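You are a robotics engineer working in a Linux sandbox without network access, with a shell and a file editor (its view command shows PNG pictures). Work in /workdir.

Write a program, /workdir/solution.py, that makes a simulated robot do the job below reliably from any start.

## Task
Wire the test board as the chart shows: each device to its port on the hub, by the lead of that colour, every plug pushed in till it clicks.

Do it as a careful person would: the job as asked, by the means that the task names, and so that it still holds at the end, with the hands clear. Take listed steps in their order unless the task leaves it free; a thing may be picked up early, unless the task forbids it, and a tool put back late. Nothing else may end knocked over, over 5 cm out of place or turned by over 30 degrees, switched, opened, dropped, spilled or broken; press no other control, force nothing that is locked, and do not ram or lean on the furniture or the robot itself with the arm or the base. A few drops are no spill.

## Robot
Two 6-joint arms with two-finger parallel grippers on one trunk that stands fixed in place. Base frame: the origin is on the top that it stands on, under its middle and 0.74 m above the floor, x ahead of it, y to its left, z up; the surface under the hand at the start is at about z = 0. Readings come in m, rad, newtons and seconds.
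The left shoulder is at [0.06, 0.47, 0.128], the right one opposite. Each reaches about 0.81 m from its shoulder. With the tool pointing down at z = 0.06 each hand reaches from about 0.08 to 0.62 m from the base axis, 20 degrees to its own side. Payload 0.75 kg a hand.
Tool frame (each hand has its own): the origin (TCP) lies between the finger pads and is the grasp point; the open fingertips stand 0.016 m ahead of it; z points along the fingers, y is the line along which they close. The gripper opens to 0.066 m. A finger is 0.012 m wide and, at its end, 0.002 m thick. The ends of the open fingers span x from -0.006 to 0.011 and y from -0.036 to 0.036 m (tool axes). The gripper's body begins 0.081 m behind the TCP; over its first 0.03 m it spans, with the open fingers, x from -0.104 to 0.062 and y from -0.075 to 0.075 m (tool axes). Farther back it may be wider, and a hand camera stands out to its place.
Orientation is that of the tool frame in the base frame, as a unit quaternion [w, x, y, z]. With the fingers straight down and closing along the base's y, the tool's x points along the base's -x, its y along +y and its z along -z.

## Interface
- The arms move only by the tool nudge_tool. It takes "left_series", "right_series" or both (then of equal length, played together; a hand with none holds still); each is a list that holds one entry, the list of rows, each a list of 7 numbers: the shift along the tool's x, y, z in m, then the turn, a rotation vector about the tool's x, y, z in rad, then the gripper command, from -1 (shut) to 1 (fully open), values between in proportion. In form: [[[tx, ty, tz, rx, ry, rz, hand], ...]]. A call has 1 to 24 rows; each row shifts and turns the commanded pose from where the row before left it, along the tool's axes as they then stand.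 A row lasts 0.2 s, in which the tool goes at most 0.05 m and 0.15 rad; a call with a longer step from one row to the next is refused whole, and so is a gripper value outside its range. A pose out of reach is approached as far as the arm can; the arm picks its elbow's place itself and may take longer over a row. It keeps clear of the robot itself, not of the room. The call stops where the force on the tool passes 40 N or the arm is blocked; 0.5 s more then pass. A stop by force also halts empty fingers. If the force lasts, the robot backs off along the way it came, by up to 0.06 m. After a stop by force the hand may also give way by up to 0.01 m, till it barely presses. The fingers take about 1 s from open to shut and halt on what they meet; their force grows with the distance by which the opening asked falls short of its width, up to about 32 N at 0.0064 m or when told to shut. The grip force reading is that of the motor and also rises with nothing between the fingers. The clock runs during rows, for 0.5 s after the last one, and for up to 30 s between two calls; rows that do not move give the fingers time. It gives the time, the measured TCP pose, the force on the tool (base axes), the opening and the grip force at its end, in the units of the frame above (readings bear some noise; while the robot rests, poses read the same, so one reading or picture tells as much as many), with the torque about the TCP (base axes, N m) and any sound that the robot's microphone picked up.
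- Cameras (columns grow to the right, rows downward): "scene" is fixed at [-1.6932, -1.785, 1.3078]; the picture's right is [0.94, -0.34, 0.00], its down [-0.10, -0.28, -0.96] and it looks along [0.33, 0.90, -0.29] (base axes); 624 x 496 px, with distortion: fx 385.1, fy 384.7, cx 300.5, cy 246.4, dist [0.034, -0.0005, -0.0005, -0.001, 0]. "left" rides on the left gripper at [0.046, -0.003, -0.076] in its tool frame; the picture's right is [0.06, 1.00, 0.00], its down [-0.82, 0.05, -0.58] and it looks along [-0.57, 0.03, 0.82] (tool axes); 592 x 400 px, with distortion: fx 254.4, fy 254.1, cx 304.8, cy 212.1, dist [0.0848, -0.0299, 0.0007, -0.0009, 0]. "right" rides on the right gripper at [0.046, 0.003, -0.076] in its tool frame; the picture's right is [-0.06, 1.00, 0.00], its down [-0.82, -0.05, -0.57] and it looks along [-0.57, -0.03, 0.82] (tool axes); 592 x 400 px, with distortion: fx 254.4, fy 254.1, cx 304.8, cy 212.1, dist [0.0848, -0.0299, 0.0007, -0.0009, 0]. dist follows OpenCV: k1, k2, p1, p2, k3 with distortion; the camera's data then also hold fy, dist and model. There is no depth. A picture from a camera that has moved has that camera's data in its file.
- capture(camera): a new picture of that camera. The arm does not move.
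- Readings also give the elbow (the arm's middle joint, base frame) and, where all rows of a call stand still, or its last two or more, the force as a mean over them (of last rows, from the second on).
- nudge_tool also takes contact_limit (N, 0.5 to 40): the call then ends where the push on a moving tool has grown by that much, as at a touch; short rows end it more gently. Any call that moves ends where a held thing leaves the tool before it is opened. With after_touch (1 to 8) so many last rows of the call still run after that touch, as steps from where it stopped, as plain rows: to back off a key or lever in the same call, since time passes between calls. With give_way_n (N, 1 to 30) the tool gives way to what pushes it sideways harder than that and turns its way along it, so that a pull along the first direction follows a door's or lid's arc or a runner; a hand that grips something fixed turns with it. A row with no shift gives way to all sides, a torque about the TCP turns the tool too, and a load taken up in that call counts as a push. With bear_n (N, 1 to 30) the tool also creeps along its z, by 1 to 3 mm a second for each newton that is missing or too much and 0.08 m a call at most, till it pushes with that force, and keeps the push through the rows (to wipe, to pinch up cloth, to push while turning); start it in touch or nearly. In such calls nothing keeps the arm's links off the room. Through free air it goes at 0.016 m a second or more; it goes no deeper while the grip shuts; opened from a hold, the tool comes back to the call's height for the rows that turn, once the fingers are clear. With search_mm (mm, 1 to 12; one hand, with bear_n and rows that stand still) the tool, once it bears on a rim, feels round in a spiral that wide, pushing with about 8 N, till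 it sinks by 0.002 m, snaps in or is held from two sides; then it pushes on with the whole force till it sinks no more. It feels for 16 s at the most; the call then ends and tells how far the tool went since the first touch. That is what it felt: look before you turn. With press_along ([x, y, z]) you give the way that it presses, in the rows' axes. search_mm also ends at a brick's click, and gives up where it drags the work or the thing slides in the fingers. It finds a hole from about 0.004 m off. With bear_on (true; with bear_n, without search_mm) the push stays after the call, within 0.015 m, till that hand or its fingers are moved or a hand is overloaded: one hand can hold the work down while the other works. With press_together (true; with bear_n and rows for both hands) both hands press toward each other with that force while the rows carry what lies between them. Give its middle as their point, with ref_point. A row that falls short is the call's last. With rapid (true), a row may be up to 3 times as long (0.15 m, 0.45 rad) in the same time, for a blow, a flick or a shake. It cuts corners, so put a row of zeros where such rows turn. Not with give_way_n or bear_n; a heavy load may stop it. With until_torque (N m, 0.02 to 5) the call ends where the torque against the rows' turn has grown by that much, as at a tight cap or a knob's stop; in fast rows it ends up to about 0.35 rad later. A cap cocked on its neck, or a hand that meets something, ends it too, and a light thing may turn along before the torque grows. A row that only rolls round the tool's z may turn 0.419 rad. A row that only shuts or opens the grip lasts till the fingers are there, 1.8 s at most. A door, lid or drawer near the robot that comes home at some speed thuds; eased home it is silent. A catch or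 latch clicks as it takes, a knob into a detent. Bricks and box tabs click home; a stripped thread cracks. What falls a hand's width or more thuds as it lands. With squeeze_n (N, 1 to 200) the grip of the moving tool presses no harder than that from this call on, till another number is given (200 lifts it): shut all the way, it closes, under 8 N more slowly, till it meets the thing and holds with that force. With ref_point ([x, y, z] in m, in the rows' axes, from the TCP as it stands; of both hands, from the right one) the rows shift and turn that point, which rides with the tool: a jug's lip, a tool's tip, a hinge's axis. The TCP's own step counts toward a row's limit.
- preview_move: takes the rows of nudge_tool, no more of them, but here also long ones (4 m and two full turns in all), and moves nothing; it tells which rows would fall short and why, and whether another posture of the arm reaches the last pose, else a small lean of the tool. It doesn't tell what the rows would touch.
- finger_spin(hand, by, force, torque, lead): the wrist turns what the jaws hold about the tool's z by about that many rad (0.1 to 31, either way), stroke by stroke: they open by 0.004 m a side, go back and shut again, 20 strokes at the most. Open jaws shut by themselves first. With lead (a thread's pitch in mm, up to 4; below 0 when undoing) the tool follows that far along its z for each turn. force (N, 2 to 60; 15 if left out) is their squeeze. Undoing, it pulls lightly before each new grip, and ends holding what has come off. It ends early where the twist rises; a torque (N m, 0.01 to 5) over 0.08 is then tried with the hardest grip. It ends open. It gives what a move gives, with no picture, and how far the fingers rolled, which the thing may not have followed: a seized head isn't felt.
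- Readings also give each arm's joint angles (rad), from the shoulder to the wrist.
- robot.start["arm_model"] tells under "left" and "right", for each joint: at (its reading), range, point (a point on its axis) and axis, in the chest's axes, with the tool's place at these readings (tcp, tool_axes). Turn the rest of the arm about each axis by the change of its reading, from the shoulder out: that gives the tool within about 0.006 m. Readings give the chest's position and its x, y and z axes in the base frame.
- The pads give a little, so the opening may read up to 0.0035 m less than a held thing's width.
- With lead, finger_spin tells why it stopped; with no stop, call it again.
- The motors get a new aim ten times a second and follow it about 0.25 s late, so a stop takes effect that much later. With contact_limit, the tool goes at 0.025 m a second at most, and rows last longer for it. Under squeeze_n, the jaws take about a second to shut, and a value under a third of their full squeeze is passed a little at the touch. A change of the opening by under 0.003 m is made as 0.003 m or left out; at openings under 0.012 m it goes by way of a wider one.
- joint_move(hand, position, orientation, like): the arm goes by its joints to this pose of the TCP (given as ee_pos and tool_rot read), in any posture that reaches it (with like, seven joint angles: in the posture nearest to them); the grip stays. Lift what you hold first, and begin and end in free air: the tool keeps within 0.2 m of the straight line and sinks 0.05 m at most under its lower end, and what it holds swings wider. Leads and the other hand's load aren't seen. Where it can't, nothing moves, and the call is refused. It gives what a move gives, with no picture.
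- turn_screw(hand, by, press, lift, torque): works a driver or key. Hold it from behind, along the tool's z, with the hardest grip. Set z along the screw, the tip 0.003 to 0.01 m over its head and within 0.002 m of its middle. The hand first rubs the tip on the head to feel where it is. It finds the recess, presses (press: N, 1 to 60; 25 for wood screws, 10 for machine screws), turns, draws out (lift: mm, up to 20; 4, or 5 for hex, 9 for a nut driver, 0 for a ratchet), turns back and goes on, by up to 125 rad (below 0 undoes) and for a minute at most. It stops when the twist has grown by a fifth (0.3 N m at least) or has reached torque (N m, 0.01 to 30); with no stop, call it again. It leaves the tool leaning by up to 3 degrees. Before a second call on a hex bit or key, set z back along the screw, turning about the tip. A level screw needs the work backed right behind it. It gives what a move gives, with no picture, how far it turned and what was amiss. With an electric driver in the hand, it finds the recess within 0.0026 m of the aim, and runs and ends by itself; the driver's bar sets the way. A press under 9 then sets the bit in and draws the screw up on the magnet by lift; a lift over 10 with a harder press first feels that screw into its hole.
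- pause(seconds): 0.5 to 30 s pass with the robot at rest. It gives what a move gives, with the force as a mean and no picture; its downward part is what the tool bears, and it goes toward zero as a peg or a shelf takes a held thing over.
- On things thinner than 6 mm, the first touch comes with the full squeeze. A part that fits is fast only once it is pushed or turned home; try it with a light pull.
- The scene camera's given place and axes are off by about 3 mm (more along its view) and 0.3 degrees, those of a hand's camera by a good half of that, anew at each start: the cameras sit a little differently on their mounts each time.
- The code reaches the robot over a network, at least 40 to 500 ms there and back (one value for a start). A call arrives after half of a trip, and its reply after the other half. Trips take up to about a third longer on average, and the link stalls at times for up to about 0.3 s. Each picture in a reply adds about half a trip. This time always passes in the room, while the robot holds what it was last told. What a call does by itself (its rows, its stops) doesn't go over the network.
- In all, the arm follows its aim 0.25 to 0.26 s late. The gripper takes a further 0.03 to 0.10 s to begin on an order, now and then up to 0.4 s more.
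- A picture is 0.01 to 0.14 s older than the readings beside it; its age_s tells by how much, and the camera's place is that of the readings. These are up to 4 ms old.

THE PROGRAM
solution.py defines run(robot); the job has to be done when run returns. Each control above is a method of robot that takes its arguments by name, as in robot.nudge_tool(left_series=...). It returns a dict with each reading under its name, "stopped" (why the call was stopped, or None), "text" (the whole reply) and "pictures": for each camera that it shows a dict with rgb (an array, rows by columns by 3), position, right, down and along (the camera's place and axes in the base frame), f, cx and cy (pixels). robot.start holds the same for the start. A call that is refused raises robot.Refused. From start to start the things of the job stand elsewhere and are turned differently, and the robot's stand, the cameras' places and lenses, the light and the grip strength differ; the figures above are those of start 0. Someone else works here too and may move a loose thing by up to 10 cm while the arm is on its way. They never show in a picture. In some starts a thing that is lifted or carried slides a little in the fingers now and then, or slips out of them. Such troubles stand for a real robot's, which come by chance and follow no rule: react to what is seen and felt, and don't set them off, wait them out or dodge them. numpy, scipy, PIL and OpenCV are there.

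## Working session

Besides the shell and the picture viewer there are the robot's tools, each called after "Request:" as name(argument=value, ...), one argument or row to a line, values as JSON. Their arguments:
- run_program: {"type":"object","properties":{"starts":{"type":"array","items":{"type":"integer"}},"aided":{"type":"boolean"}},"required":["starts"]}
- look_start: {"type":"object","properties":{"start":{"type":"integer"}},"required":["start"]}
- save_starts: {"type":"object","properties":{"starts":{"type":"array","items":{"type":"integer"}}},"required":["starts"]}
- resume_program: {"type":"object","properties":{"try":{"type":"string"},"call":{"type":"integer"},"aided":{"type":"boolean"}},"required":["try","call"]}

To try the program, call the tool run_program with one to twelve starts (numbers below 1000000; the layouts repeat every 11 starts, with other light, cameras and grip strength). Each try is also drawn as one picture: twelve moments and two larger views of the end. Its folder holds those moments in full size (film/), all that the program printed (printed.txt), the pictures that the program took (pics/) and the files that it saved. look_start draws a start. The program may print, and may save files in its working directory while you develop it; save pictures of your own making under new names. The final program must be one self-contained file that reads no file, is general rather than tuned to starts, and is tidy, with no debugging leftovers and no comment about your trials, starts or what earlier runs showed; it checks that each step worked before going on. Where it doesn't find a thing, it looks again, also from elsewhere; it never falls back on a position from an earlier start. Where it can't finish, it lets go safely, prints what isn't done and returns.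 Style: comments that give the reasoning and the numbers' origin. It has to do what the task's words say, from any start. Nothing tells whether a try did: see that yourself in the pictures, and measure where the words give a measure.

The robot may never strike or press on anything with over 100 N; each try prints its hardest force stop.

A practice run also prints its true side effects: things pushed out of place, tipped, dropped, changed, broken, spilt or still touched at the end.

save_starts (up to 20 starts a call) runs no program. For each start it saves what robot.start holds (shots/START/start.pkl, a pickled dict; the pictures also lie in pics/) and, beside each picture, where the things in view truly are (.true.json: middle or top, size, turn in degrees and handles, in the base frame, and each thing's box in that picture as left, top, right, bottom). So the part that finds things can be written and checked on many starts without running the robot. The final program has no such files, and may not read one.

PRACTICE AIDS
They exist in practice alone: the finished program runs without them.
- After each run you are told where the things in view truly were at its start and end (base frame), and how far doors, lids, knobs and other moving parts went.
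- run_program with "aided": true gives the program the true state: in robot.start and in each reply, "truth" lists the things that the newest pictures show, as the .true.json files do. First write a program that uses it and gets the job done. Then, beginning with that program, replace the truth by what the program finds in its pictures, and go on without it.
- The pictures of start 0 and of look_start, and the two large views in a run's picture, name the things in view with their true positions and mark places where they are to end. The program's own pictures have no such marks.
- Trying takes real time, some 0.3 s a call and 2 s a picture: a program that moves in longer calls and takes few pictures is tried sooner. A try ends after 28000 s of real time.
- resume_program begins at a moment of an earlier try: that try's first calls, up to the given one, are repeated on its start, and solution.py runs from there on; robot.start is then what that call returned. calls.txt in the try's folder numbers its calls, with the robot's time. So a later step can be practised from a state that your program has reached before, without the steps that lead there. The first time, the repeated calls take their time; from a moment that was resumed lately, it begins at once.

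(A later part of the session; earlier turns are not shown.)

```bash
cd /workdir && ls && wc -l core.py job.py && cat core.py
```

```text
__pycache__
act.py
ba2.pkl
ba2.py
bposes.pkl
c1.py
c2.py
c3.py
c4.py
cal.pkl
cam.py
col1.py
core.py
dev.py
e1.py
e2.py
e3.py
e4.py
e5.py
e6.py
f1.py
f2.py
geo.py
job.py
k1.py
k2.py
k3.py
k4.py
k5.py
k6.py
kin.py
lay.py
layouts.pkl
old
ortho.png
ortho.py
ov.py
pics
plane.pkl
plugobs.pkl
r1.py
runs
s1.py
s2.py
s3.py
s4.py
s5.py
s6.py
sfm.pkl
sfm.py
sfm_tr.py
shots
solution.py
start0
t1.py
t2.py
t3.py
t4.py
tr.py
tracks.pkl
v
vw.py
  653 core.py
  599 job.py
 1252 total
import copy
import itertools

import numpy as np
import cv2
from scipy.spatial.transform import Rotation
from scipy.ndimage import gaussian_filter1d
from scipy.optimize import linear_sum_assignment

import pickle, time  # DBG
np.set_printoptions(precision=1, suppress=True, linewidth=190)  # DBG
LOG = []  # DBG
def show(v): return np.r_[v[:3] / MM, v[3:6] / DEG].round(1)  # DBG
def where(T): return show(difference(T, np.eye(4)))  # DBG
def note(*a): print(len([e for e in LOG if e["kind"] == "look"]), *a)  # DBG
MM = 0.001
DEG = np.pi / 180

SOCKET_Z = 40 * MM
# name: (y, shape, grey level of the face around it relative to the socket's rim)
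SOCKETS = {
    "battery": (330 * MM, "round", 0.45), "drive": (252 * MM, "block", 0.6), "arm": (182 * MM, "block", 0.45),
    "POWER": (119 * MM, "round", 0.12), "1": (85 * MM, "block", 0.12), "2": (51 * MM, "block", 0.12),
    "3": (17 * MM, "block", 0.12), "4": (-17 * MM, "block", 0.12), "5": (-51 * MM, "block", 0.12),
    "USB": (-85 * MM, "flat", 0.12), "LAMP": (-119 * MM, "round", 0.12),
    "sensor": (-182 * MM, "block", 0.45), "camera": (-252 * MM, "flat", 1.3), "lamp": (-324 * MM, "round", 0.9),
}
MOUTH = {"block": (13.0 * MM, 8.9 * MM), "flat": (13.0 * MM, 5.4 * MM), "round": (6.1 * MM, 6.1 * MM)}
RIM = 0.9 * MM
PLANK_EDGE = np.array([4.5, 0.5]) * MM
# y from, y to, colour
BOXES = [(0.296, 0.364, (25, 65, 125)), (0.224, 0.280, (90, 88, 85)), (0.154, 0.210, (150, 25, 15)),
         (-0.140, 0.140, (35, 32, 27)), (-0.210, -0.154, (20, 100, 90)), (-0.280, -0.224, (180, 168, 150)),
         (-0.354, -0.294, (185, 140, 10))]
FINGER_OUTLINE = np.array([(9, 0, 16), (-2, 0, 16), (-10, 0, -50), (-10, 0, -66), (10, 80, -66), (21, 80, -40), (21, 21, -40)]) * MM
PLANK_RGB = (100, 75, 35)
TABLE_RGB = np.array([75.0, 100.0, 62.0])


def pose(position=(0, 0, 0), rotation=None):
    T = np.eye(4)
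    T[:3, 3] = position
    if rotation is not None:
        T[:3, :3] = rotation
    return T


def rotvec(v):
    return cv2.Rodrigues(np.asarray(v, float))[0]


def step_pose(v):
    return pose(v[:3], rotvec(v[3:6]))


def inverse(T):
    return pose(-T[:3, :3].T @ T[:3, 3], T[:3, :3].T)


def apply(T, points):
    return np.asarray(points, float) @ T[:3, :3].T + T[:3, 3]


def difference(A, B):
    """Shift and turn that lead from pose B to pose A, in the axes that both are given in."""
    return np.r_[A[:3, 3] - B[:3, 3], Rotation.from_matrix(A[:3, :3] @ B[:3, :3].T).as_rotvec()]


def nearest_rotation(M):
    u, _, vt = np.linalg.svd(np.asarray(M, float))
    return u @ vt


def hand_down(position, lean=0.0, yaw=0.0):
    return pose(position, rotvec([0, 0, yaw]) @ rotvec([0, -lean, 0]) @ np.diag([-1.0, 1.0, -1.0]))


def jacobian(f, x, eps=1e-5):
    f0 = f(x)
    return f0, np.array([(f(x + eps * e) - f0) / eps for e in np.eye(len(x))]).T


class Picture:
    def __init__(self, data):
        self.rgb = np.asarray(data["rgb"]).astype(np.float32)
        self.grey = self.rgb.mean(axis=2)
        self.focal = np.array([data["f"], data.get("fy", data["f"])], float)
        self.centre = np.array([data["cx"], data["cy"]], float)
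        self.dist = np.array(data.get("dist", np.zeros(5)), float)
        self.reading = pose(data["position"], nearest_rotation(np.array([data["right"], data["down"], data["along"]]).T))
        self.pose = self.reading
        self.clear = np.ones(self.grey.shape, np.float32)
        self.masks = {}

    def project(self, points, camera=None):
        camera = self.pose if camera is None else camera
        return self.pixels((np.asarray(points, float) - camera[:3, 3]) @ camera[:3, :3])

    def pixels(self, c):
        depth = np.maximum(c[..., 2], 1e-4)
        x, y = c[..., 0] / depth, c[..., 1] / depth
        r2 = np.minimum(x * x + y * y, 2.5)
        k1, k2, p1, p2, k3 = self.dist.tolist()
        k = 1 + r2 * (k1 + r2 * (k2 + r2 * k3))
        xy = np.clip(x * y, -2, 2)
        u = x * k + 2 * p1 * xy + p2 * (r2 + 2 * np.minimum(x * x, r2))
        v = y * k + 2 * p2 * xy + p1 * (r2 + 2 * np.minimum(y * y, r2))
        return np.clip(np.stack([u, v], -1) * self.focal + self.centre, -5000, 5000)

    @staticmethod
    def sample(image, pixels):
        uv = pixels.astype(np.float32)
        return cv2.remap(image, uv[..., 0], uv[..., 1], cv2.INTER_LINEAR)

    def mask_fingers(self, mount, gap):
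        for side in (-1, 1):
            corners = (FINGER_OUTLINE + [0, gap / 2, 0]) * [1, side, 1]
            outline = np.concatenate([np.linspace(a, b, 8) for a, b in zip(corners, np.roll(corners, -1, axis=0))])
            cv2.fillPoly(self.clear, [np.round(self.project(outline, mount)).astype(np.int32)], 0.0)
        self.clear[:2] = 0

    def cover(self, image, corners):
        seen_from = apply(inverse(self.pose), corners)
        if seen_from[:, 2].min() > 0.02:
            cv2.fillConvexPoly(image, cv2.convexHull(np.round(self.pixels(seen_from)).astype(np.int32)), 0.0)
        return image

    def without(self, plugs):
        rest = copy.copy(self)
        rest.clear = self.clear.copy()
        for plug in plugs:
            self.cover(rest.clear, apply(plug, box_corners(-26 * MM, 15 * MM, 17 * MM, 16 * MM)))
        return rest

    def mask(self, colour):
        if not self.masks:
            self.masks.update(colour_masks(self))
        return self.masks[colour]


def face_grid(y, z):
    return np.stack(np.broadcast_arrays(0.0, y[None, :], z[:, None]), -1)


def peak_offset(before, at, after):
    curve = before - 2 * at + after
    return 0.5 * (before - after) / curve if curve < 0 else 0.0


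def evolve(score, trials, jitter, random):
    """Searches for the row with the highest score by breeding from the best ones. Gives that row and its score."""
    for k in range(14):
        scores = score(trials)
        best = trials[np.argsort(-scores)[:max(20, int(400 * 0.75 ** k))]]
        a, b, c = (best[random.integers(len(best), size=2500)] for _ in range(3))
        trials = np.r_[best, a + random.normal(0, jitter, a.shape) * 0.82 ** k + (b - c) * random.choice([0, 0.5], (2500, 1))]
    return trials[0], scores.max()


def likeness(off):
    """How well colours agree, from the difference of their logarithms. Brightness counts less than hue."""
    light = off.mean(-1)
    return np.exp(-(((off - light[..., None]) ** 2).sum(-1) / 0.3 ** 2 + light ** 2 / 0.6 ** 2) / 2) - 0.3


def guess_board(picture):
    points, colours = [], []
    for y0, y1, rgb in BOXES:
        for y in np.linspace(y0 + 0.007, y1 - 0.007, int((y1 - y0) / 0.03) + 2):
            points += [(0, y, 0.022), (0, y, 0.046), (0.006, y, 0.065), (0.004, y, 0.006), (-0.01, y, 0)]
            colours += [rgb, rgb, rgb, PLANK_RGB, TABLE_RGB]
    points, wanted = np.array(points, np.float32), np.log(np.array(colours, np.float32) + 15)
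    image = np.log(balanced(picture) + 15)
    eye, axes = picture.reading[:3, 3], picture.reading[:3, :3]

    def poses(v):
        boards = Rotation.from_rotvec(v[:, 2:3] * [0, 0, 1]).as_matrix()
        turns = boards.transpose(0, 2, 1) @ Rotation.from_rotvec(v[:, 3:6]).as_matrix() @ axes
        return np.einsum("nji,nj->ni", boards, eye - v[:, [0, 1, 6]]), turns

    def score(v):
        places, turns = poses(v)
        uv = picture.pixels((points - places[:, None].astype(np.float32)) @ turns.astype(np.float32))
        fit = (likeness(picture.sample(image, uv) - wanted) * picture.sample(picture.clear, uv)).sum(1)
        return fit - 0.5 * ((v[:, 3:] / errors) ** 2).sum(1)

    errors = np.r_[[3 * DEG] * 3, 6 * MM]
    random = np.random.default_rng(0)
    v = np.c_[random.uniform([0.15, -0.25, -20 * DEG], [0.7, 0.25, 20 * DEG], (30000, 3)),
              random.normal(0, errors, (30000, 4))]
    v, best = evolve(score, v, np.r_[10 * MM, 10 * MM, 1.5 * DEG, errors / 3], random)
    places, turns = poses(v[None])
    return best, pose([v[0], v[1], 0], rotvec([0, 0, v[2]])), pose(places[0], turns[0])


def balanced(picture):
    r, g, b = np.moveaxis(picture.rgb, -1, 0)
    table = (g > 1.1 * r) & (g > 1.25 * b) & (g < 2.2 * r) & (g > 30) & (picture.clear > 0)
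    if table.sum() < 500:
        return picture.rgb
    return (picture.rgb * TABLE_RGB / np.median(picture.rgb[table], axis=0)).astype(np.float32)


def socket_pattern(shape, level, cell, blur):
    half = np.array(MOUTH[shape]) / 2
    ny, nz = np.ceil((half + RIM + 2 * MM) / cell).astype(int)
    y, z = np.abs(np.arange(-ny, ny + 1) * cell)[None], np.abs(np.arange(-nz, nz + 1) * cell)[:, None]
    outside = np.hypot(y, z) - half[0] if shape == "round" else np.maximum(y - half[0], z - half[1])
    ramp = lambda d: np.clip(d / cell + 0.5, 0, 1)
    pattern = 0.06 + 0.94 * ramp(outside) + (level - 1) * ramp(outside - RIM)
    return cv2.GaussianBlur(pattern.astype(np.float32), (0, 0), blur[0] / cell, sigmaY=blur[1] / cell)


def find_sockets(picture, reach, skip=()):
    found = []
    cell = 0.3 * MM
    for name, (y, shape, level) in SOCKETS.items():
        centre = np.array([0, y, SOCKET_Z])
        uv = picture.project([centre, centre + [0, MM, 0], centre + [0, 0, MM]])
        scale = np.linalg.norm(uv[1:] - uv[0], axis=1) / MM
        if name in skip or scale.min() < 0.4 / MM or picture.sample(picture.clear, uv[None, :1])[0, 0] < 1:
            continue
        pattern = socket_pattern(shape, level, cell, 0.8 / scale)
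        n = (reach / cell * np.array([np.clip(scale[0] / scale[1], 1, 3), 1])).astype(int) + 1
        nz, ny = np.array(pattern.shape) // 2 + n
        pixels = picture.project(face_grid(y + np.arange(-ny, ny + 1) * cell, SOCKET_Z + np.arange(-nz, nz + 1) * cell))
        patch = picture.sample(picture.grey, pixels)
        sharp = lambda a: a - 0.8 * cv2.GaussianBlur(a, (0, 0), 2 * MM / cell, borderType=cv2.BORDER_REPLICATE)
        match = cv2.matchTemplate(sharp(patch), sharp(pattern), cv2.TM_CCOEFF_NORMED)
        i, j = np.unravel_index(np.argmax(match), match.shape)
        if not (0 < i < 2 * n[0] and 0 < j < 2 * n[1]) or match[i, j] < 0.65:
            continue
        dz = (i - n[0] + peak_offset(*match[i - 1:i + 2, j])) * cell
        dy = (j - n[1] + peak_offset(*match[i, j - 1:j + 2])) * cell
        found.append((name, centre, picture.project(centre + [0, dy, dz]), match[i, j]))
    return found


def find_plank_edge(picture, reach):
    found = []
    cell = 0.25 * MM
    offsets = np.arange(-reach - 3 * MM, reach + 3 * MM, cell)
    for y in np.arange(-0.36, 0.361, 0.024):
        point = np.array([PLANK_EDGE[0], y, PLANK_EDGE[1]])
        across = np.cross(point - picture.pose[:3, 3], [0, 1, 0])
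        across /= np.linalg.norm(across)
        pixels = picture.project(point + face_grid(np.linspace(-8 * MM, 8 * MM, 12), np.zeros(1)) + offsets[:, None, None] * across)
        if picture.sample(picture.clear, pixels).min() < 1:
            continue
        rgb = np.median(picture.sample(picture.rgb, pixels), axis=1)
        scale = np.linalg.norm(pixels[-1, 0] - pixels[0, 0]) / len(offsets)
        slope = gaussian_filter1d(rgb[:, 0] - rgb[:, 1], 1.0 / scale, order=1)
        k = int(np.argmax(slope))
        n = int(3 * MM / cell)
        if not n <= k < len(slope) - n:
            continue
        table, wood = rgb[k - n], rgb[k + n]
        if not (table[1] > 1.05 * table[0] and 1.05 * wood[1] < wood[0] < 1.6 * wood[1] and wood[1] > 1.2 * wood[2]):
            continue
        seen = point + across * (offsets[k] + cell * peak_offset(*slope[k - 1:k + 2]))
        a, b = picture.project([seen, seen + [0, MM, 0]])
        along = (b - a) / np.linalg.norm(b - a)
        found.append((point, a, np.array([-along[1], along[0]])))
    return found


BODY = np.array([28, 15, 14]) * MM
ROUNDING = 1.8 * MM
BOOT_LENGTH, BOOT_RADIUS = 10 * MM, 4.5 * MM
HUES = {"red": (-20, 18), "orange": (18, 38), "yellow": (38, 64), "blue": (195, 245), "purple": (250, 320)}
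COLOURS = [*HUES, "white"]
SHADES = {"red": ["red", "orange"], "orange": ["red", "orange", "yellow"], "yellow": ["orange", "yellow"]}


def colour_masks(picture):
    rgb = cv2.GaussianBlur(picture.rgb, (0, 0), 0.6)
    hue, saturation, value = np.moveaxis(cv2.cvtColor(rgb, cv2.COLOR_RGB2HSV), -1, 0)
    table = (hue > 70) & (hue < 140) & (saturation > 0.14) & (value > 40) & (picture.clear > 0)
    green = np.median(rgb[table], axis=0) if table.sum() > 500 else np.array([111.0, 136.0, 97.0])
    redder = rgb[..., 0] / (rgb[..., 1] + 1) > 1.13 * green[0] / green[1]
    masks = {"white": redder & (saturation < 0.33) & (value > 0.6 * green[1]) & (rgb[..., 0] < 1.22 * rgb[..., 1])}
    for colour, (low, high) in HUES.items():
        masks[colour] = ((hue - low) % 360 < high - low) & (saturation > (0.3 if low > 180 else 0.45)) & (value > 0.3 * green[1])
    return {colour: mask.astype(np.float32) for colour, mask in masks.items()}


def body_outline(eye):
    """Points on the plug's outline as seen from `eye`, and the outward direction at each (plug frame)."""
    core = BODY / 2 - ROUNDING
    points, normals = [], []
    for axis in range(3):
        j, k = (axis + 1) % 3, (axis + 2) % 3
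        for sj in (-1, 1):
            for sk in (-1, 1):
                corner, normal = np.zeros(3), np.zeros(3)
                corner[j], corner[k] = sj * core[j], sk * core[k]
                view = eye - corner
                normal[j], normal[k] = view[k], -view[j]
                normal /= np.linalg.norm(normal)
                normal *= np.sign(normal[j] * sj + normal[k] * sk)
                if min(normal[j] * sj, normal[k] * sk) < 0:
                    continue
                for t in np.linspace(-1, 1, (14, 12, 7)[axis]):
                    points.append(corner + ROUNDING * normal + np.eye(3)[axis] * t * core[axis])
                    normals.append(normal)
    points, normals = np.array(points), np.array(normals)
    rays = (points - eye) / np.linalg.norm(points - eye, axis=1, keepdims=True)
    keep = np.ones(len(points), bool)
    for back in np.linspace(2 * MM, 2 * BOOT_LENGTH, 12):
        radius = np.interp(back, [0, BOOT_LENGTH], [BOOT_RADIUS, 3 * MM]) + 0.6 * MM
        keep &= np.linalg.norm(np.cross(rays, [-BODY[0] / 2 - back, 0, 0] - eye), axis=1) > radius
    return points[keep], normals[keep]


def outline_edges(picture, mask, plug, camera, reach):
    points, normals = body_outline(apply(inverse(plug), camera[:3, 3]))
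    uv = picture.project(apply(plug, points), camera)
    out = picture.project(apply(plug, points + MM * normals), camera) - uv
    out /= np.linalg.norm(out, axis=1, keepdims=True)
    offsets = np.arange(-reach - 3, reach + 3.01, 0.25)
< truncated lines 387-449 >
...M)
    ys = np.arange(eye[1] - 0.35, eye[1] + 0.35, MM)
    if len(xs) < 20:
        return []
    pixels = picture.project(np.stack(np.broadcast_arrays(xs[:, None], ys[None], level), -1))
    known = picture.sample(picture.clear, pixels)
    plan = picture.sample(mask, pixels) * known
    disc = lambda size: cv2.getStructuringElement(cv2.MORPH_ELLIPSE, (size, size))
    solid = cv2.morphologyEx((plan > 0.5).astype(np.uint8), cv2.MORPH_OPEN, disc(7))
    solid = cv2.morphologyEx(cv2.morphologyEx(solid, cv2.MORPH_CLOSE, disc(9)), cv2.MORPH_OPEN, disc(11))
    _, _, stats, middles = cv2.connectedComponentsWithStats(solid)
    plugs = []
    for area, (j, i) in zip(stats[1:, cv2.CC_STAT_AREA], middles[1:]):
        if not 200 < area < 2500:
            continue
        i0, j0 = max(int(i) - 36, 0), max(int(j) - 36, 0)
        window, weight = (a[i0:int(i) + 37, j0:int(j) + 37] for a in (plan, known))
        trials = []
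        for yaw in np.arange(0, 360, 10) * DEG:
            for ahead in (0, 3 * MM):
                plug = pose([xs[0] + i * MM, ys[0] + j * MM, level], rotvec([0, 0, yaw])) @ pose([ahead, 0, 0])
                drawn = np.zeros_like(window)
                for part in PLUG_PARTS:
                    p = apply(plug, part)
                    p = eye + (p - eye) * ((level - eye[2]) / (p[:, 2:] - eye[2]))
                    corners = ((p[:, 1::-1] - [ys[j0], xs[i0]]) / MM * 4).astype(np.int32)
                    cv2.fillConvexPoly(drawn, cv2.convexHull(corners), 1.0, shift=2)
                trials.append(((drawn * window).sum() / (np.maximum(drawn, window) * weight).sum(), plug))
        rough = max(trials, key=lambda trial: trial[0])[1]
        plug, share = fit_plug(picture, mask, rough, LYING, picture.pose)
        if share < 0.85:
            propped, better = fit_plug(picture, mask, rough @ pose([0, 0, 2 * MM]), PROPPED, picture.pose)
            if better > share + 0.15 and propped[2, 3] > 5.5 * MM:
                plug, share = propped, better
        lead = boot_evidence(picture, mask, plug) - boot_evidence(picture, mask, plug @ HALF_TURN)
        middle_seen = picture.sample(picture.clear, picture.project(apply(plug, PLUG_PARTS[0][None]))).mean()
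        if share > 0.5 and abs(lead) > 0.15 and middle_seen > 0.7:
            plugs.append((plug if lead > 0 else plug @ HALF_TURN, share))
    return plugs


DEVICES = ["battery", "drive", "arm", "sensor", "camera", "lamp"]
PORTS = ["POWER", "1", "2", "3", "4", "5", "USB", "LAMP"]
DEVICE_INKS = [(0.3, 0.42, 0.7), (0.52, 0.51, 0.53), (0.8, 0.28, 0.26), (0.28, 0.6, 0.6), (1, 1, 1), (1, 0.82, 0.28)]
DEVICE_U, PORT_U = (2.5 - np.arange(6)) * 67.4, (3.5 - np.arange(8)) * 49.0
LINE_HUES = {"red": 3, "orange": 25, "yellow": 50, "blue": 220, "purple": 272}


def read_chart(picture):
    """The wiring as {colour: (device, port)}, or None if this picture doesn't show it beyond doubt."""
    marks = [(u + du, v, ink) for u, ink in zip(DEVICE_U, DEVICE_INKS) for du in (-25, 0, 25) for v in (-12, 12)]
    marks += [(u + du, v, (1, 1, 1)) for u in DEVICE_U for du, v in ((-20, -22), (20, -22), (-34, 0), (34, 0), (0, 22))]
    for u in np.r_[PORT_U - 20, PORT_U + 20]:
        marks += [(u, -116, (1, 1, 1)), (u, -126, (0.28, 0.27, 0.28))]
    places, inks = np.array([m[:2] for m in marks], float), np.log(np.array([m[2] for m in marks], np.float32) + 0.1)
    usual, spread = np.array([0.255, 0, 0.199, 0, 27 * DEG]), np.array([0.02, 0.1, 0.01, 4 * DEG, 3 * DEG])

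    def pixels(v, places):
        x, y, z, yaw, lean = v.T[:, :, None].astype(np.float32)
        left, up = places.T.astype(np.float32) * MM
        back = up * np.sin(lean)
        points = [x + back * np.cos(yaw) - left * np.sin(yaw), y + back * np.sin(yaw) + left * np.cos(yaw), z + up * np.cos(lean)]
        return picture.project(np.stack(points, -1))

    grid = lambda us, vs: np.array(list(itertools.product(us, vs)), float)
    middle = picture.sample(picture.rgb, pixels(usual[None], grid(range(-80, 81, 4), range(-110, -20, 4))))[0]
    rgb = picture.rgb / np.median(middle[middle.sum(1) >= np.median(middle.sum(1))], axis=0)
    image = np.log(rgb + 0.1)

    def score(v):
        uv = pixels(v, places)
        fit = (likeness(picture.sample(image, uv) - inks) * picture.sample(picture.clear, uv)).sum(1)
        return fit - 0.5 * (((v - usual) / spread) ** 2).sum(1)

    random = np.random.default_rng(0)
    chart, best = evolve(score, random.normal(usual, spread, (20000, 5)), spread / 5, random)
    note("chart", np.r_[chart[:3] / MM, chart[3:] / DEG], round(best / len(marks), 2))  # DBG
    if best < 0.3 * len(marks):
        return None
    ends = []
    for names, us, vs in ((DEVICES, DEVICE_U, (-51, -53, -55)), (PORTS, PORT_U, (-106, -110, -114))):
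        misfits = []
        for u in us:
            uv = pixels(chart[None], grid(u + np.arange(-16, 17), vs)).reshape(-1, len(vs), 2)
            if picture.sample(picture.clear, uv).min() < 1:
                return None
            across = picture.sample(rgb, uv).mean(1)
            across /= np.maximum(across[:3].mean(0), across[-3:].mean(0))
            hues, saturations, _ = cv2.cvtColor(across[None, 8:-8], cv2.COLOR_RGB2HSV)[0].T
            hue, saturation = hues[np.argmax(saturations)], saturations.max()
            coloured, outlined = np.clip(saturation / 0.25 - 0.5, 0, 1), np.clip((1 - across[6:-6].mean(1).min()) / 0.08, 0, 1)
            misfits.append([min(abs((hue - h + 180) % 360 - 180) / 40, 1) + 1 - coloured for h in LINE_HUES.values()] + [coloured + 1 - outlined])
        colours, chosen = linear_sum_assignment(np.transpose(misfits))
        note("   ", [names[k] for k in chosen], np.transpose(misfits)[colours, chosen] * 10, np.array(misfits)[:, -1] * 10)  # DBG
        if np.transpose(misfits)[colours, chosen].max() > 0.6:
            return None
        ends.append([names[k] for k in chosen])
    wiring = dict(zip([*LINE_HUES, "white"], zip(*ends)))
    return wiring if all(SOCKETS[device][1] == SOCKETS[port][1] for device, port in wiring.values()) else None


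def seat(socket, out=0.0):
    return pose([-BODY[0] / 2 - out, SOCKETS[socket][0], SOCKET_Z])


def stands_out(picture, colour, socket):
    """How far a plug stands out of its socket: None if the picture can't tell, infinite if no plug is there."""
    mask, spread = picture.mask(colour), np.r_[3 * MM, MM, 0.5 * MM, DEG, DEG, 3 * DEG]
    fits = [fit_plug(picture, mask, seat(socket, out * MM), spread, picture.pose) for out in (0, 4, 8)]
    plug, share = max(fits, key=lambda fit: fit[1])
    top = picture.project(apply(seat(socket), columns(np.arange(-12, 3, 2), np.arange(-4, 5, 2), [7])))
    note("   stands", socket, [(round((seat(socket)[0, 3] - p[0, 3]) / MM, 1), round(s, 2)) for p, s in fits], round(picture.sample(mask, top).mean(), 2))  # DBG
    if share > 0.6:
        return seat(socket)[0, 3] - plug[0, 3]
    return np.inf if picture.sample(picture.clear, top).min() > 0.99 and picture.sample(mask, top).mean() < 0.3 else None


class Clutter:
    """Tells where leads run near a plug. A point in space can hold one only if every picture shows a lead there."""

    def __init__(self, colour, plug, pictures):
        self.views = []
        for picture in pictures:
            masks = {c: cv2.morphologyEx(picture.mask(c), cv2.MORPH_OPEN, np.ones((3, 3), np.uint8)) for c in COLOURS}
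            for own in SHADES.get(colour, [colour]):
                picture.cover(masks[own], apply(plug, box_corners(-16 * MM, 16 * MM, 20 * MM, 17 * MM)))
                picture.cover(masks[own], apply(plug, box_corners(-70 * MM, 0, 13 * MM, 15 * MM)))
            picture.cover(masks["white"], apply(plug, box_corners(13 * MM, 28 * MM, 15 * MM, 10 * MM)))
            self.views.append((picture, np.max(list(masks.values()), axis=0)))

    def share(self, columns):
        """The share of these columns of points that a lead passes through."""
        taken, seen = np.ones(columns.shape[:2], np.float32), np.zeros(columns.shape[:2], bool)
        for picture, leads in self.views:
            eye, pixels = picture.pose[:3, 3], picture.project(columns)
            behind = eye[0] + (columns[..., 0] - eye[0]) * eye[2] / np.maximum(eye[2] - columns[..., 2], MM)
            known = (picture.sample(picture.clear, pixels) > 0.99) & (behind < 2 * MM)
            taken, seen = np.where(known, np.minimum(taken, picture.sample(leads, pixels)), taken), seen | known
        return float((taken * seen > 0.5).any(axis=1).mean())


def columns(xs, ys, zs):
    return np.stack(np.meshgrid(xs, ys, zs, indexing="ij"), -1).reshape(-1, len(zs), 3) * MM


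class Kinematics:
    JOINTS = [0, 1, 3, 4, 5, 6]

    def __init__(self, model, chest):
        self.home = np.array(model["at"], float)[self.JOINTS]
        self.range = np.array(model["range"], float)[self.JOINTS]
        self.points = apply(chest, np.array(model["point"], float)[self.JOINTS])
        axes = np.array(model["axis"], float)[self.JOINTS] @ chest[:3, :3].T
        self.axes = axes / np.linalg.norm(axes, axis=1, keepdims=True)
        self.tool = chest @ pose(model["tcp"], nearest_rotation(np.array(model["tool_axes"]).T))

    def forward(self, q, with_jacobian=False):
        T, axes, points = np.eye(4), [], []
        for axis, point, angle in zip(self.axes, self.points, q - self.home):
            axes.append(T[:3, :3] @ axis)
            points.append(apply(T, point))
            R = rotvec(axis * angle)
            T = T @ pose(point - R @ point, R)
        T = T @ self.tool
        if not with_jacobian:
            return T
        return T, np.vstack([np.cross(axes, T[:3, 3] - np.array(points)).T, np.array(axes).T])

    def solve(self, target, q):
        q = np.array(q, float)
        for _ in range(60):
            T, J = self.forward(q, True)
            error = difference(target, T)
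            if np.abs(error).max() < 1e-7:
                break
            change = np.linalg.solve(J.T @ J + 1e-6 * np.eye(6), J.T @ error)
            q += change * min(1.0, 0.3 / np.abs(change).max())
        return q


class Calibration:
    LOCAL = np.r_[[0.35 * MM] * 3, [0.1 * DEG] * 3]
    SURPRISE = np.r_[np.zeros(6), [1 * DEG] * 6, np.zeros(12)]

    def __init__(self, kinematics, mount):
        self.kinematics, self.mount = kinematics, mount
        self.reset(np.eye(4))

    def reset(self, board):
        self.state = np.zeros(24)
        self.state[:6] = difference(inverse(board), np.eye(4))
        spread = np.r_[20 * MM, 20 * MM, 2 * MM, 0.2 * DEG, 0.2 * DEG, 4 * DEG,
                       np.array([1, 1, 1.5, 3.5, 3.5, 3.5]) * DEG, [1.5 * MM] * 3, [0.25 * DEG] * 3, self.LOCAL]
        self.covariance = np.diag(spread ** 2)
        self.q = None

    def tool(self, q, state=None):
        s = self.state if state is None else state
        return step_pose(s[:6]) @ self.kinematics.forward(q + s[6:12]) @ step_pose(s[18:])

    def camera_on_tool(self, state=None):
        return self.mount @ step_pose((self.state if state is None else state)[12:18])

    def camera(self, q, state=None):
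        return self.tool(q, state) @ self.camera_on_tool(state)

    def joints_for(self, target, q):
        s = self.state
        return self.kinematics.solve(inverse(step_pose(s[:6])) @ target @ inverse(step_pose(s[18:])), q + s[6:12]) - s[6:12]

    def moved_to(self, q):
        if self.q is not None:
            keep = 0.9 * np.exp(-np.linalg.norm(q - self.q) / 0.4)
            fade = np.r_[np.ones(18), [keep] * 6]
            self.state = self.state * fade
            self.covariance = self.covariance * np.outer(fade, fade)
            self.covariance[18:, 18:] += np.diag(self.LOCAL ** 2) * (1 - keep ** 2)
        self.q = q

    def update(self, picture, q, skip=(), guess=None):
        self.moved_to(q)
        guesses = [None] if guess is None else [pose([0, y * MM, 0]) @ guess for y in (0, -20, 20)]
        fits = [self.fit(picture, q, skip, guess, self.covariance) for guess in guesses]
        state, covariance, sockets, edges = max(fits, key=lambda fit: sum(fit[2].values()))
        if not sockets and edges < 3:
            wider = self.fit(picture, q, skip, guess, self.covariance + np.diag(self.SURPRISE ** 2))
            note("   wider", wider[2:])  # DBG
            if len(wider[2]) + wider[3] / 4 >= 2 or max(wider[2].values(), default=0) > 0.85:
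                state, covariance, sockets, edges = wider
        self.state, self.covariance = state, covariance
        picture.pose = self.camera(q)
        self.edges = edges  # DBG
        return list(sockets)

    def fit(self, picture, q, skip, guess, covariance):
        prior, information = self.state, np.linalg.inv(covariance)
        state, used, edges = prior, {}, 0
        for _ in range(0 if guess is None else 3):
            r, J = jacobian(lambda s: difference(self.camera(q, s), guess) / MM, state)
            state = state - np.linalg.solve(information + J.T @ J, J.T @ r + information @ (state - prior))
        for _ in range(4):
            picture.pose = self.camera(q, state)
            ahead = np.array([0, np.clip(picture.pose[1, 3], -0.33, 0.33), SOCKET_Z])
            on_camera = apply(inverse(picture.pose), ahead)
            _, J = jacobian(lambda s: apply(self.camera(q, s), on_camera), state)
            reach = np.clip(4 * np.sqrt(np.trace(J @ covariance @ J.T)), 3 * MM, 15 * MM)
            sockets, edge = find_sockets(picture, reach, skip), find_plank_edge(picture, reach)
            if len(sockets) + len(edge) == 0:
                break
            points = np.array([s[1] for s in sockets for _ in (0, 1)] + [e[0] for e in edge])
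            seen = np.array([s[2] for s in sockets for _ in (0, 1)] + [e[1] for e in edge])
            normals = np.array([n for _ in sockets for n in ((1, 0), (0, 1))] + [e[2] for e in edge], float)
            noise = np.r_[[0.2 + 2 * max(0, 0.9 - s[3]) for s in sockets for _ in (0, 1)], [0.7] * len(edge)]
            misses = lambda s: ((picture.project(points, self.camera(q, s)) - seen) * normals).sum(1) / noise
            for tolerance in (30, 10, 5, 3, 2, 2):
                r, J = jacobian(misses, state)
                size = np.abs(r)
                size[:2 * len(sockets)] = np.repeat(np.hypot(*r[:2 * len(sockets)].reshape(-1, 2).T), 2)
                weight = 1 / (1 + (size / tolerance) ** 2) ** 2
                covariance = np.linalg.inv(information + J.T @ (J * weight[:, None]))
                state = state - covariance @ (J.T @ (weight * r) + information @ (state - prior))
            used = {s[0]: s[3] for s, w in zip(sockets, weight[::2]) if w > 0.15}
            edges = int(np.sum(weight[2 * len(sockets):] > 0.15))
            if reach < 5 * MM:
                break
        return state, covariance, used, edges


def read_pose(reply, hand):
    w, x, y, z = reply[hand + "_tool_rot"]
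    return pose(reply[hand + "_ee_pos"], Rotation.from_quat([x, y, z, w]).as_matrix())
```

```bash
cd /workdir && sed -n 318,392p core.py
```

```text
    out = picture.project(apply(plug, points + MM * normals), camera) - uv
    out /= np.linalg.norm(out, axis=1, keepdims=True)
    offsets = np.arange(-reach - 3, reach + 3.01, 0.25)
    lines = uv[:, None] + offsets[None, :, None] * out[:, None]
    inside = picture.sample(mask, lines)
    clear = picture.sample(picture.clear, lines)
    rgb = np.mean([picture.sample(picture.rgb, lines + s * out[:, None, ::-1] * [1, -1]) for s in (-1, 0, 1)], axis=0)
    window = np.lib.stride_tricks.sliding_window_view
    own, light = window(inside, 6, axis=1).mean(-1), window(rgb.max(-1), 6, axis=1).mean(-1)
    leaves = (own[:, 1:-18] > 0.7) & ((own[:, 18:-1] < 0.5) | (light[:, 18:-1] < 0.6 * light[:, 1:-18]))
    seen = window(clear, 25, axis=1).min(-1) > 0.99
    strength = np.linalg.norm(gaussian_filter1d(rgb, 3, axis=1, order=1), axis=2)
    peak = (strength[:, 12:-12] >= strength[:, 11:-13]) & (strength[:, 12:-12] > strength[:, 13:-11])
    worth = strength[:, 12:-12] * (peak & seen & leaves) / (1 + (offsets[12:-12] / reach) ** 2)
    found = []
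    for i, k in enumerate(np.argmax(worth, axis=1)):
        if worth[i, k] > 0:
            offset = offsets[k + 12] + 0.25 * peak_offset(*strength[i, k + 11:k + 14])
            found.append((points[i], uv[i] + out[i] * offset, out[i]))
    return found, len(points)


def fit_plug(picture, mask, expected, spread, camera, reaches=(6, 3, 2)):
    v = np.zeros(6)
    information = np.diag(1 / np.asarray(spread) ** 2)
    share = 0.0
    for reach in reaches:
        found, total = outline_edges(picture, mask, expected @ step_pose(v), camera, reach)
        if len(found) < 8:
            return expected @ step_pose(v), 0.0
        points, seen, normals = (np.array(column) for column in zip(*found))
        misses = lambda w: ((picture.project(apply(expected @ step_pose(w), points), camera) - seen) * normals).sum(1) / 0.6
        for tolerance in (2 * reach, reach, 1.5):
            r, J = jacobian(misses, v)
            weight = 1 / (1 + (r / tolerance) ** 2)
            v = v - np.linalg.solve(information + J.T @ (J * weight[:, None]), J.T @ (weight * r) + information @ v)
        share = np.sum(np.abs(misses(v)) < 2) / total
    return expected @ step_pose(v), share


LYING = np.r_[20 * MM, 20 * MM, 0.5 * MM, 1 * DEG, 1 * DEG, 30 * DEG]
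PROPPED = np.r_[20 * MM, 20 * MM, 3 * MM, 15 * DEG, 10 * DEG, 30 * DEG]
HALF_TURN = pose(rotation=np.diag([-1.0, -1.0, 1.0]))


def box_corners(x0, x1, width, height):
    return np.array([(x, y * width / 2, z * height / 2) for x in (x0, x1) for y in (-1, 1) for z in (-1, 1)])


PLUG_PARTS = [box_corners(-14 * MM, 14 * MM, 14 * MM, 13 * MM), box_corners(-24 * MM, -14 * MM, 6.5 * MM, 6.5 * MM),
              box_corners(-34 * MM, -24 * MM, 3.5 * MM, 3.5 * MM)]


def heading(plug):
    return np.arctan2(plug[1, 0], plug[0, 0])


def boot_evidence(picture, mask, plug):
    pixels = picture.project(apply(plug, [[(x * MM, 0, MM) for x in range(-26, -17)]]))
    return np.mean((picture.sample(mask, pixels) - 0.5) * picture.sample(picture.clear, pixels))


def find_plugs(picture, colour):
    mask = picture.mask(colour)
    eye, level = picture.pose[:3, 3], BODY[2] / 2
    xs = np.arange(eye[0] - 0.3, min(eye[0] + 0.4, -5 * MM), MM)
    ys = np.arange(eye[1] - 0.35, eye[1] + 0.35, MM)
    if len(xs) < 20:
        return []
    pixels = picture.project(np.stack(np.broadcast_arrays(xs[:, None], ys[None], level), -1))
    known = picture.sample(picture.clear, pixels)
    plan = picture.sample(mask, pixels) * known
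    disc = lambda size: cv2.getStructuringElement(cv2.MORPH_ELLIPSE, (size, size))
    solid = cv2.morphologyEx((plan > 0.5).astype(np.uint8), cv2.MORPH_OPEN, disc(7))
    solid = cv2.morphologyEx(cv2.morphologyEx(solid, cv2.MORPH_CLOSE, disc(9)), cv2.MORPH_OPEN, disc(11))
```

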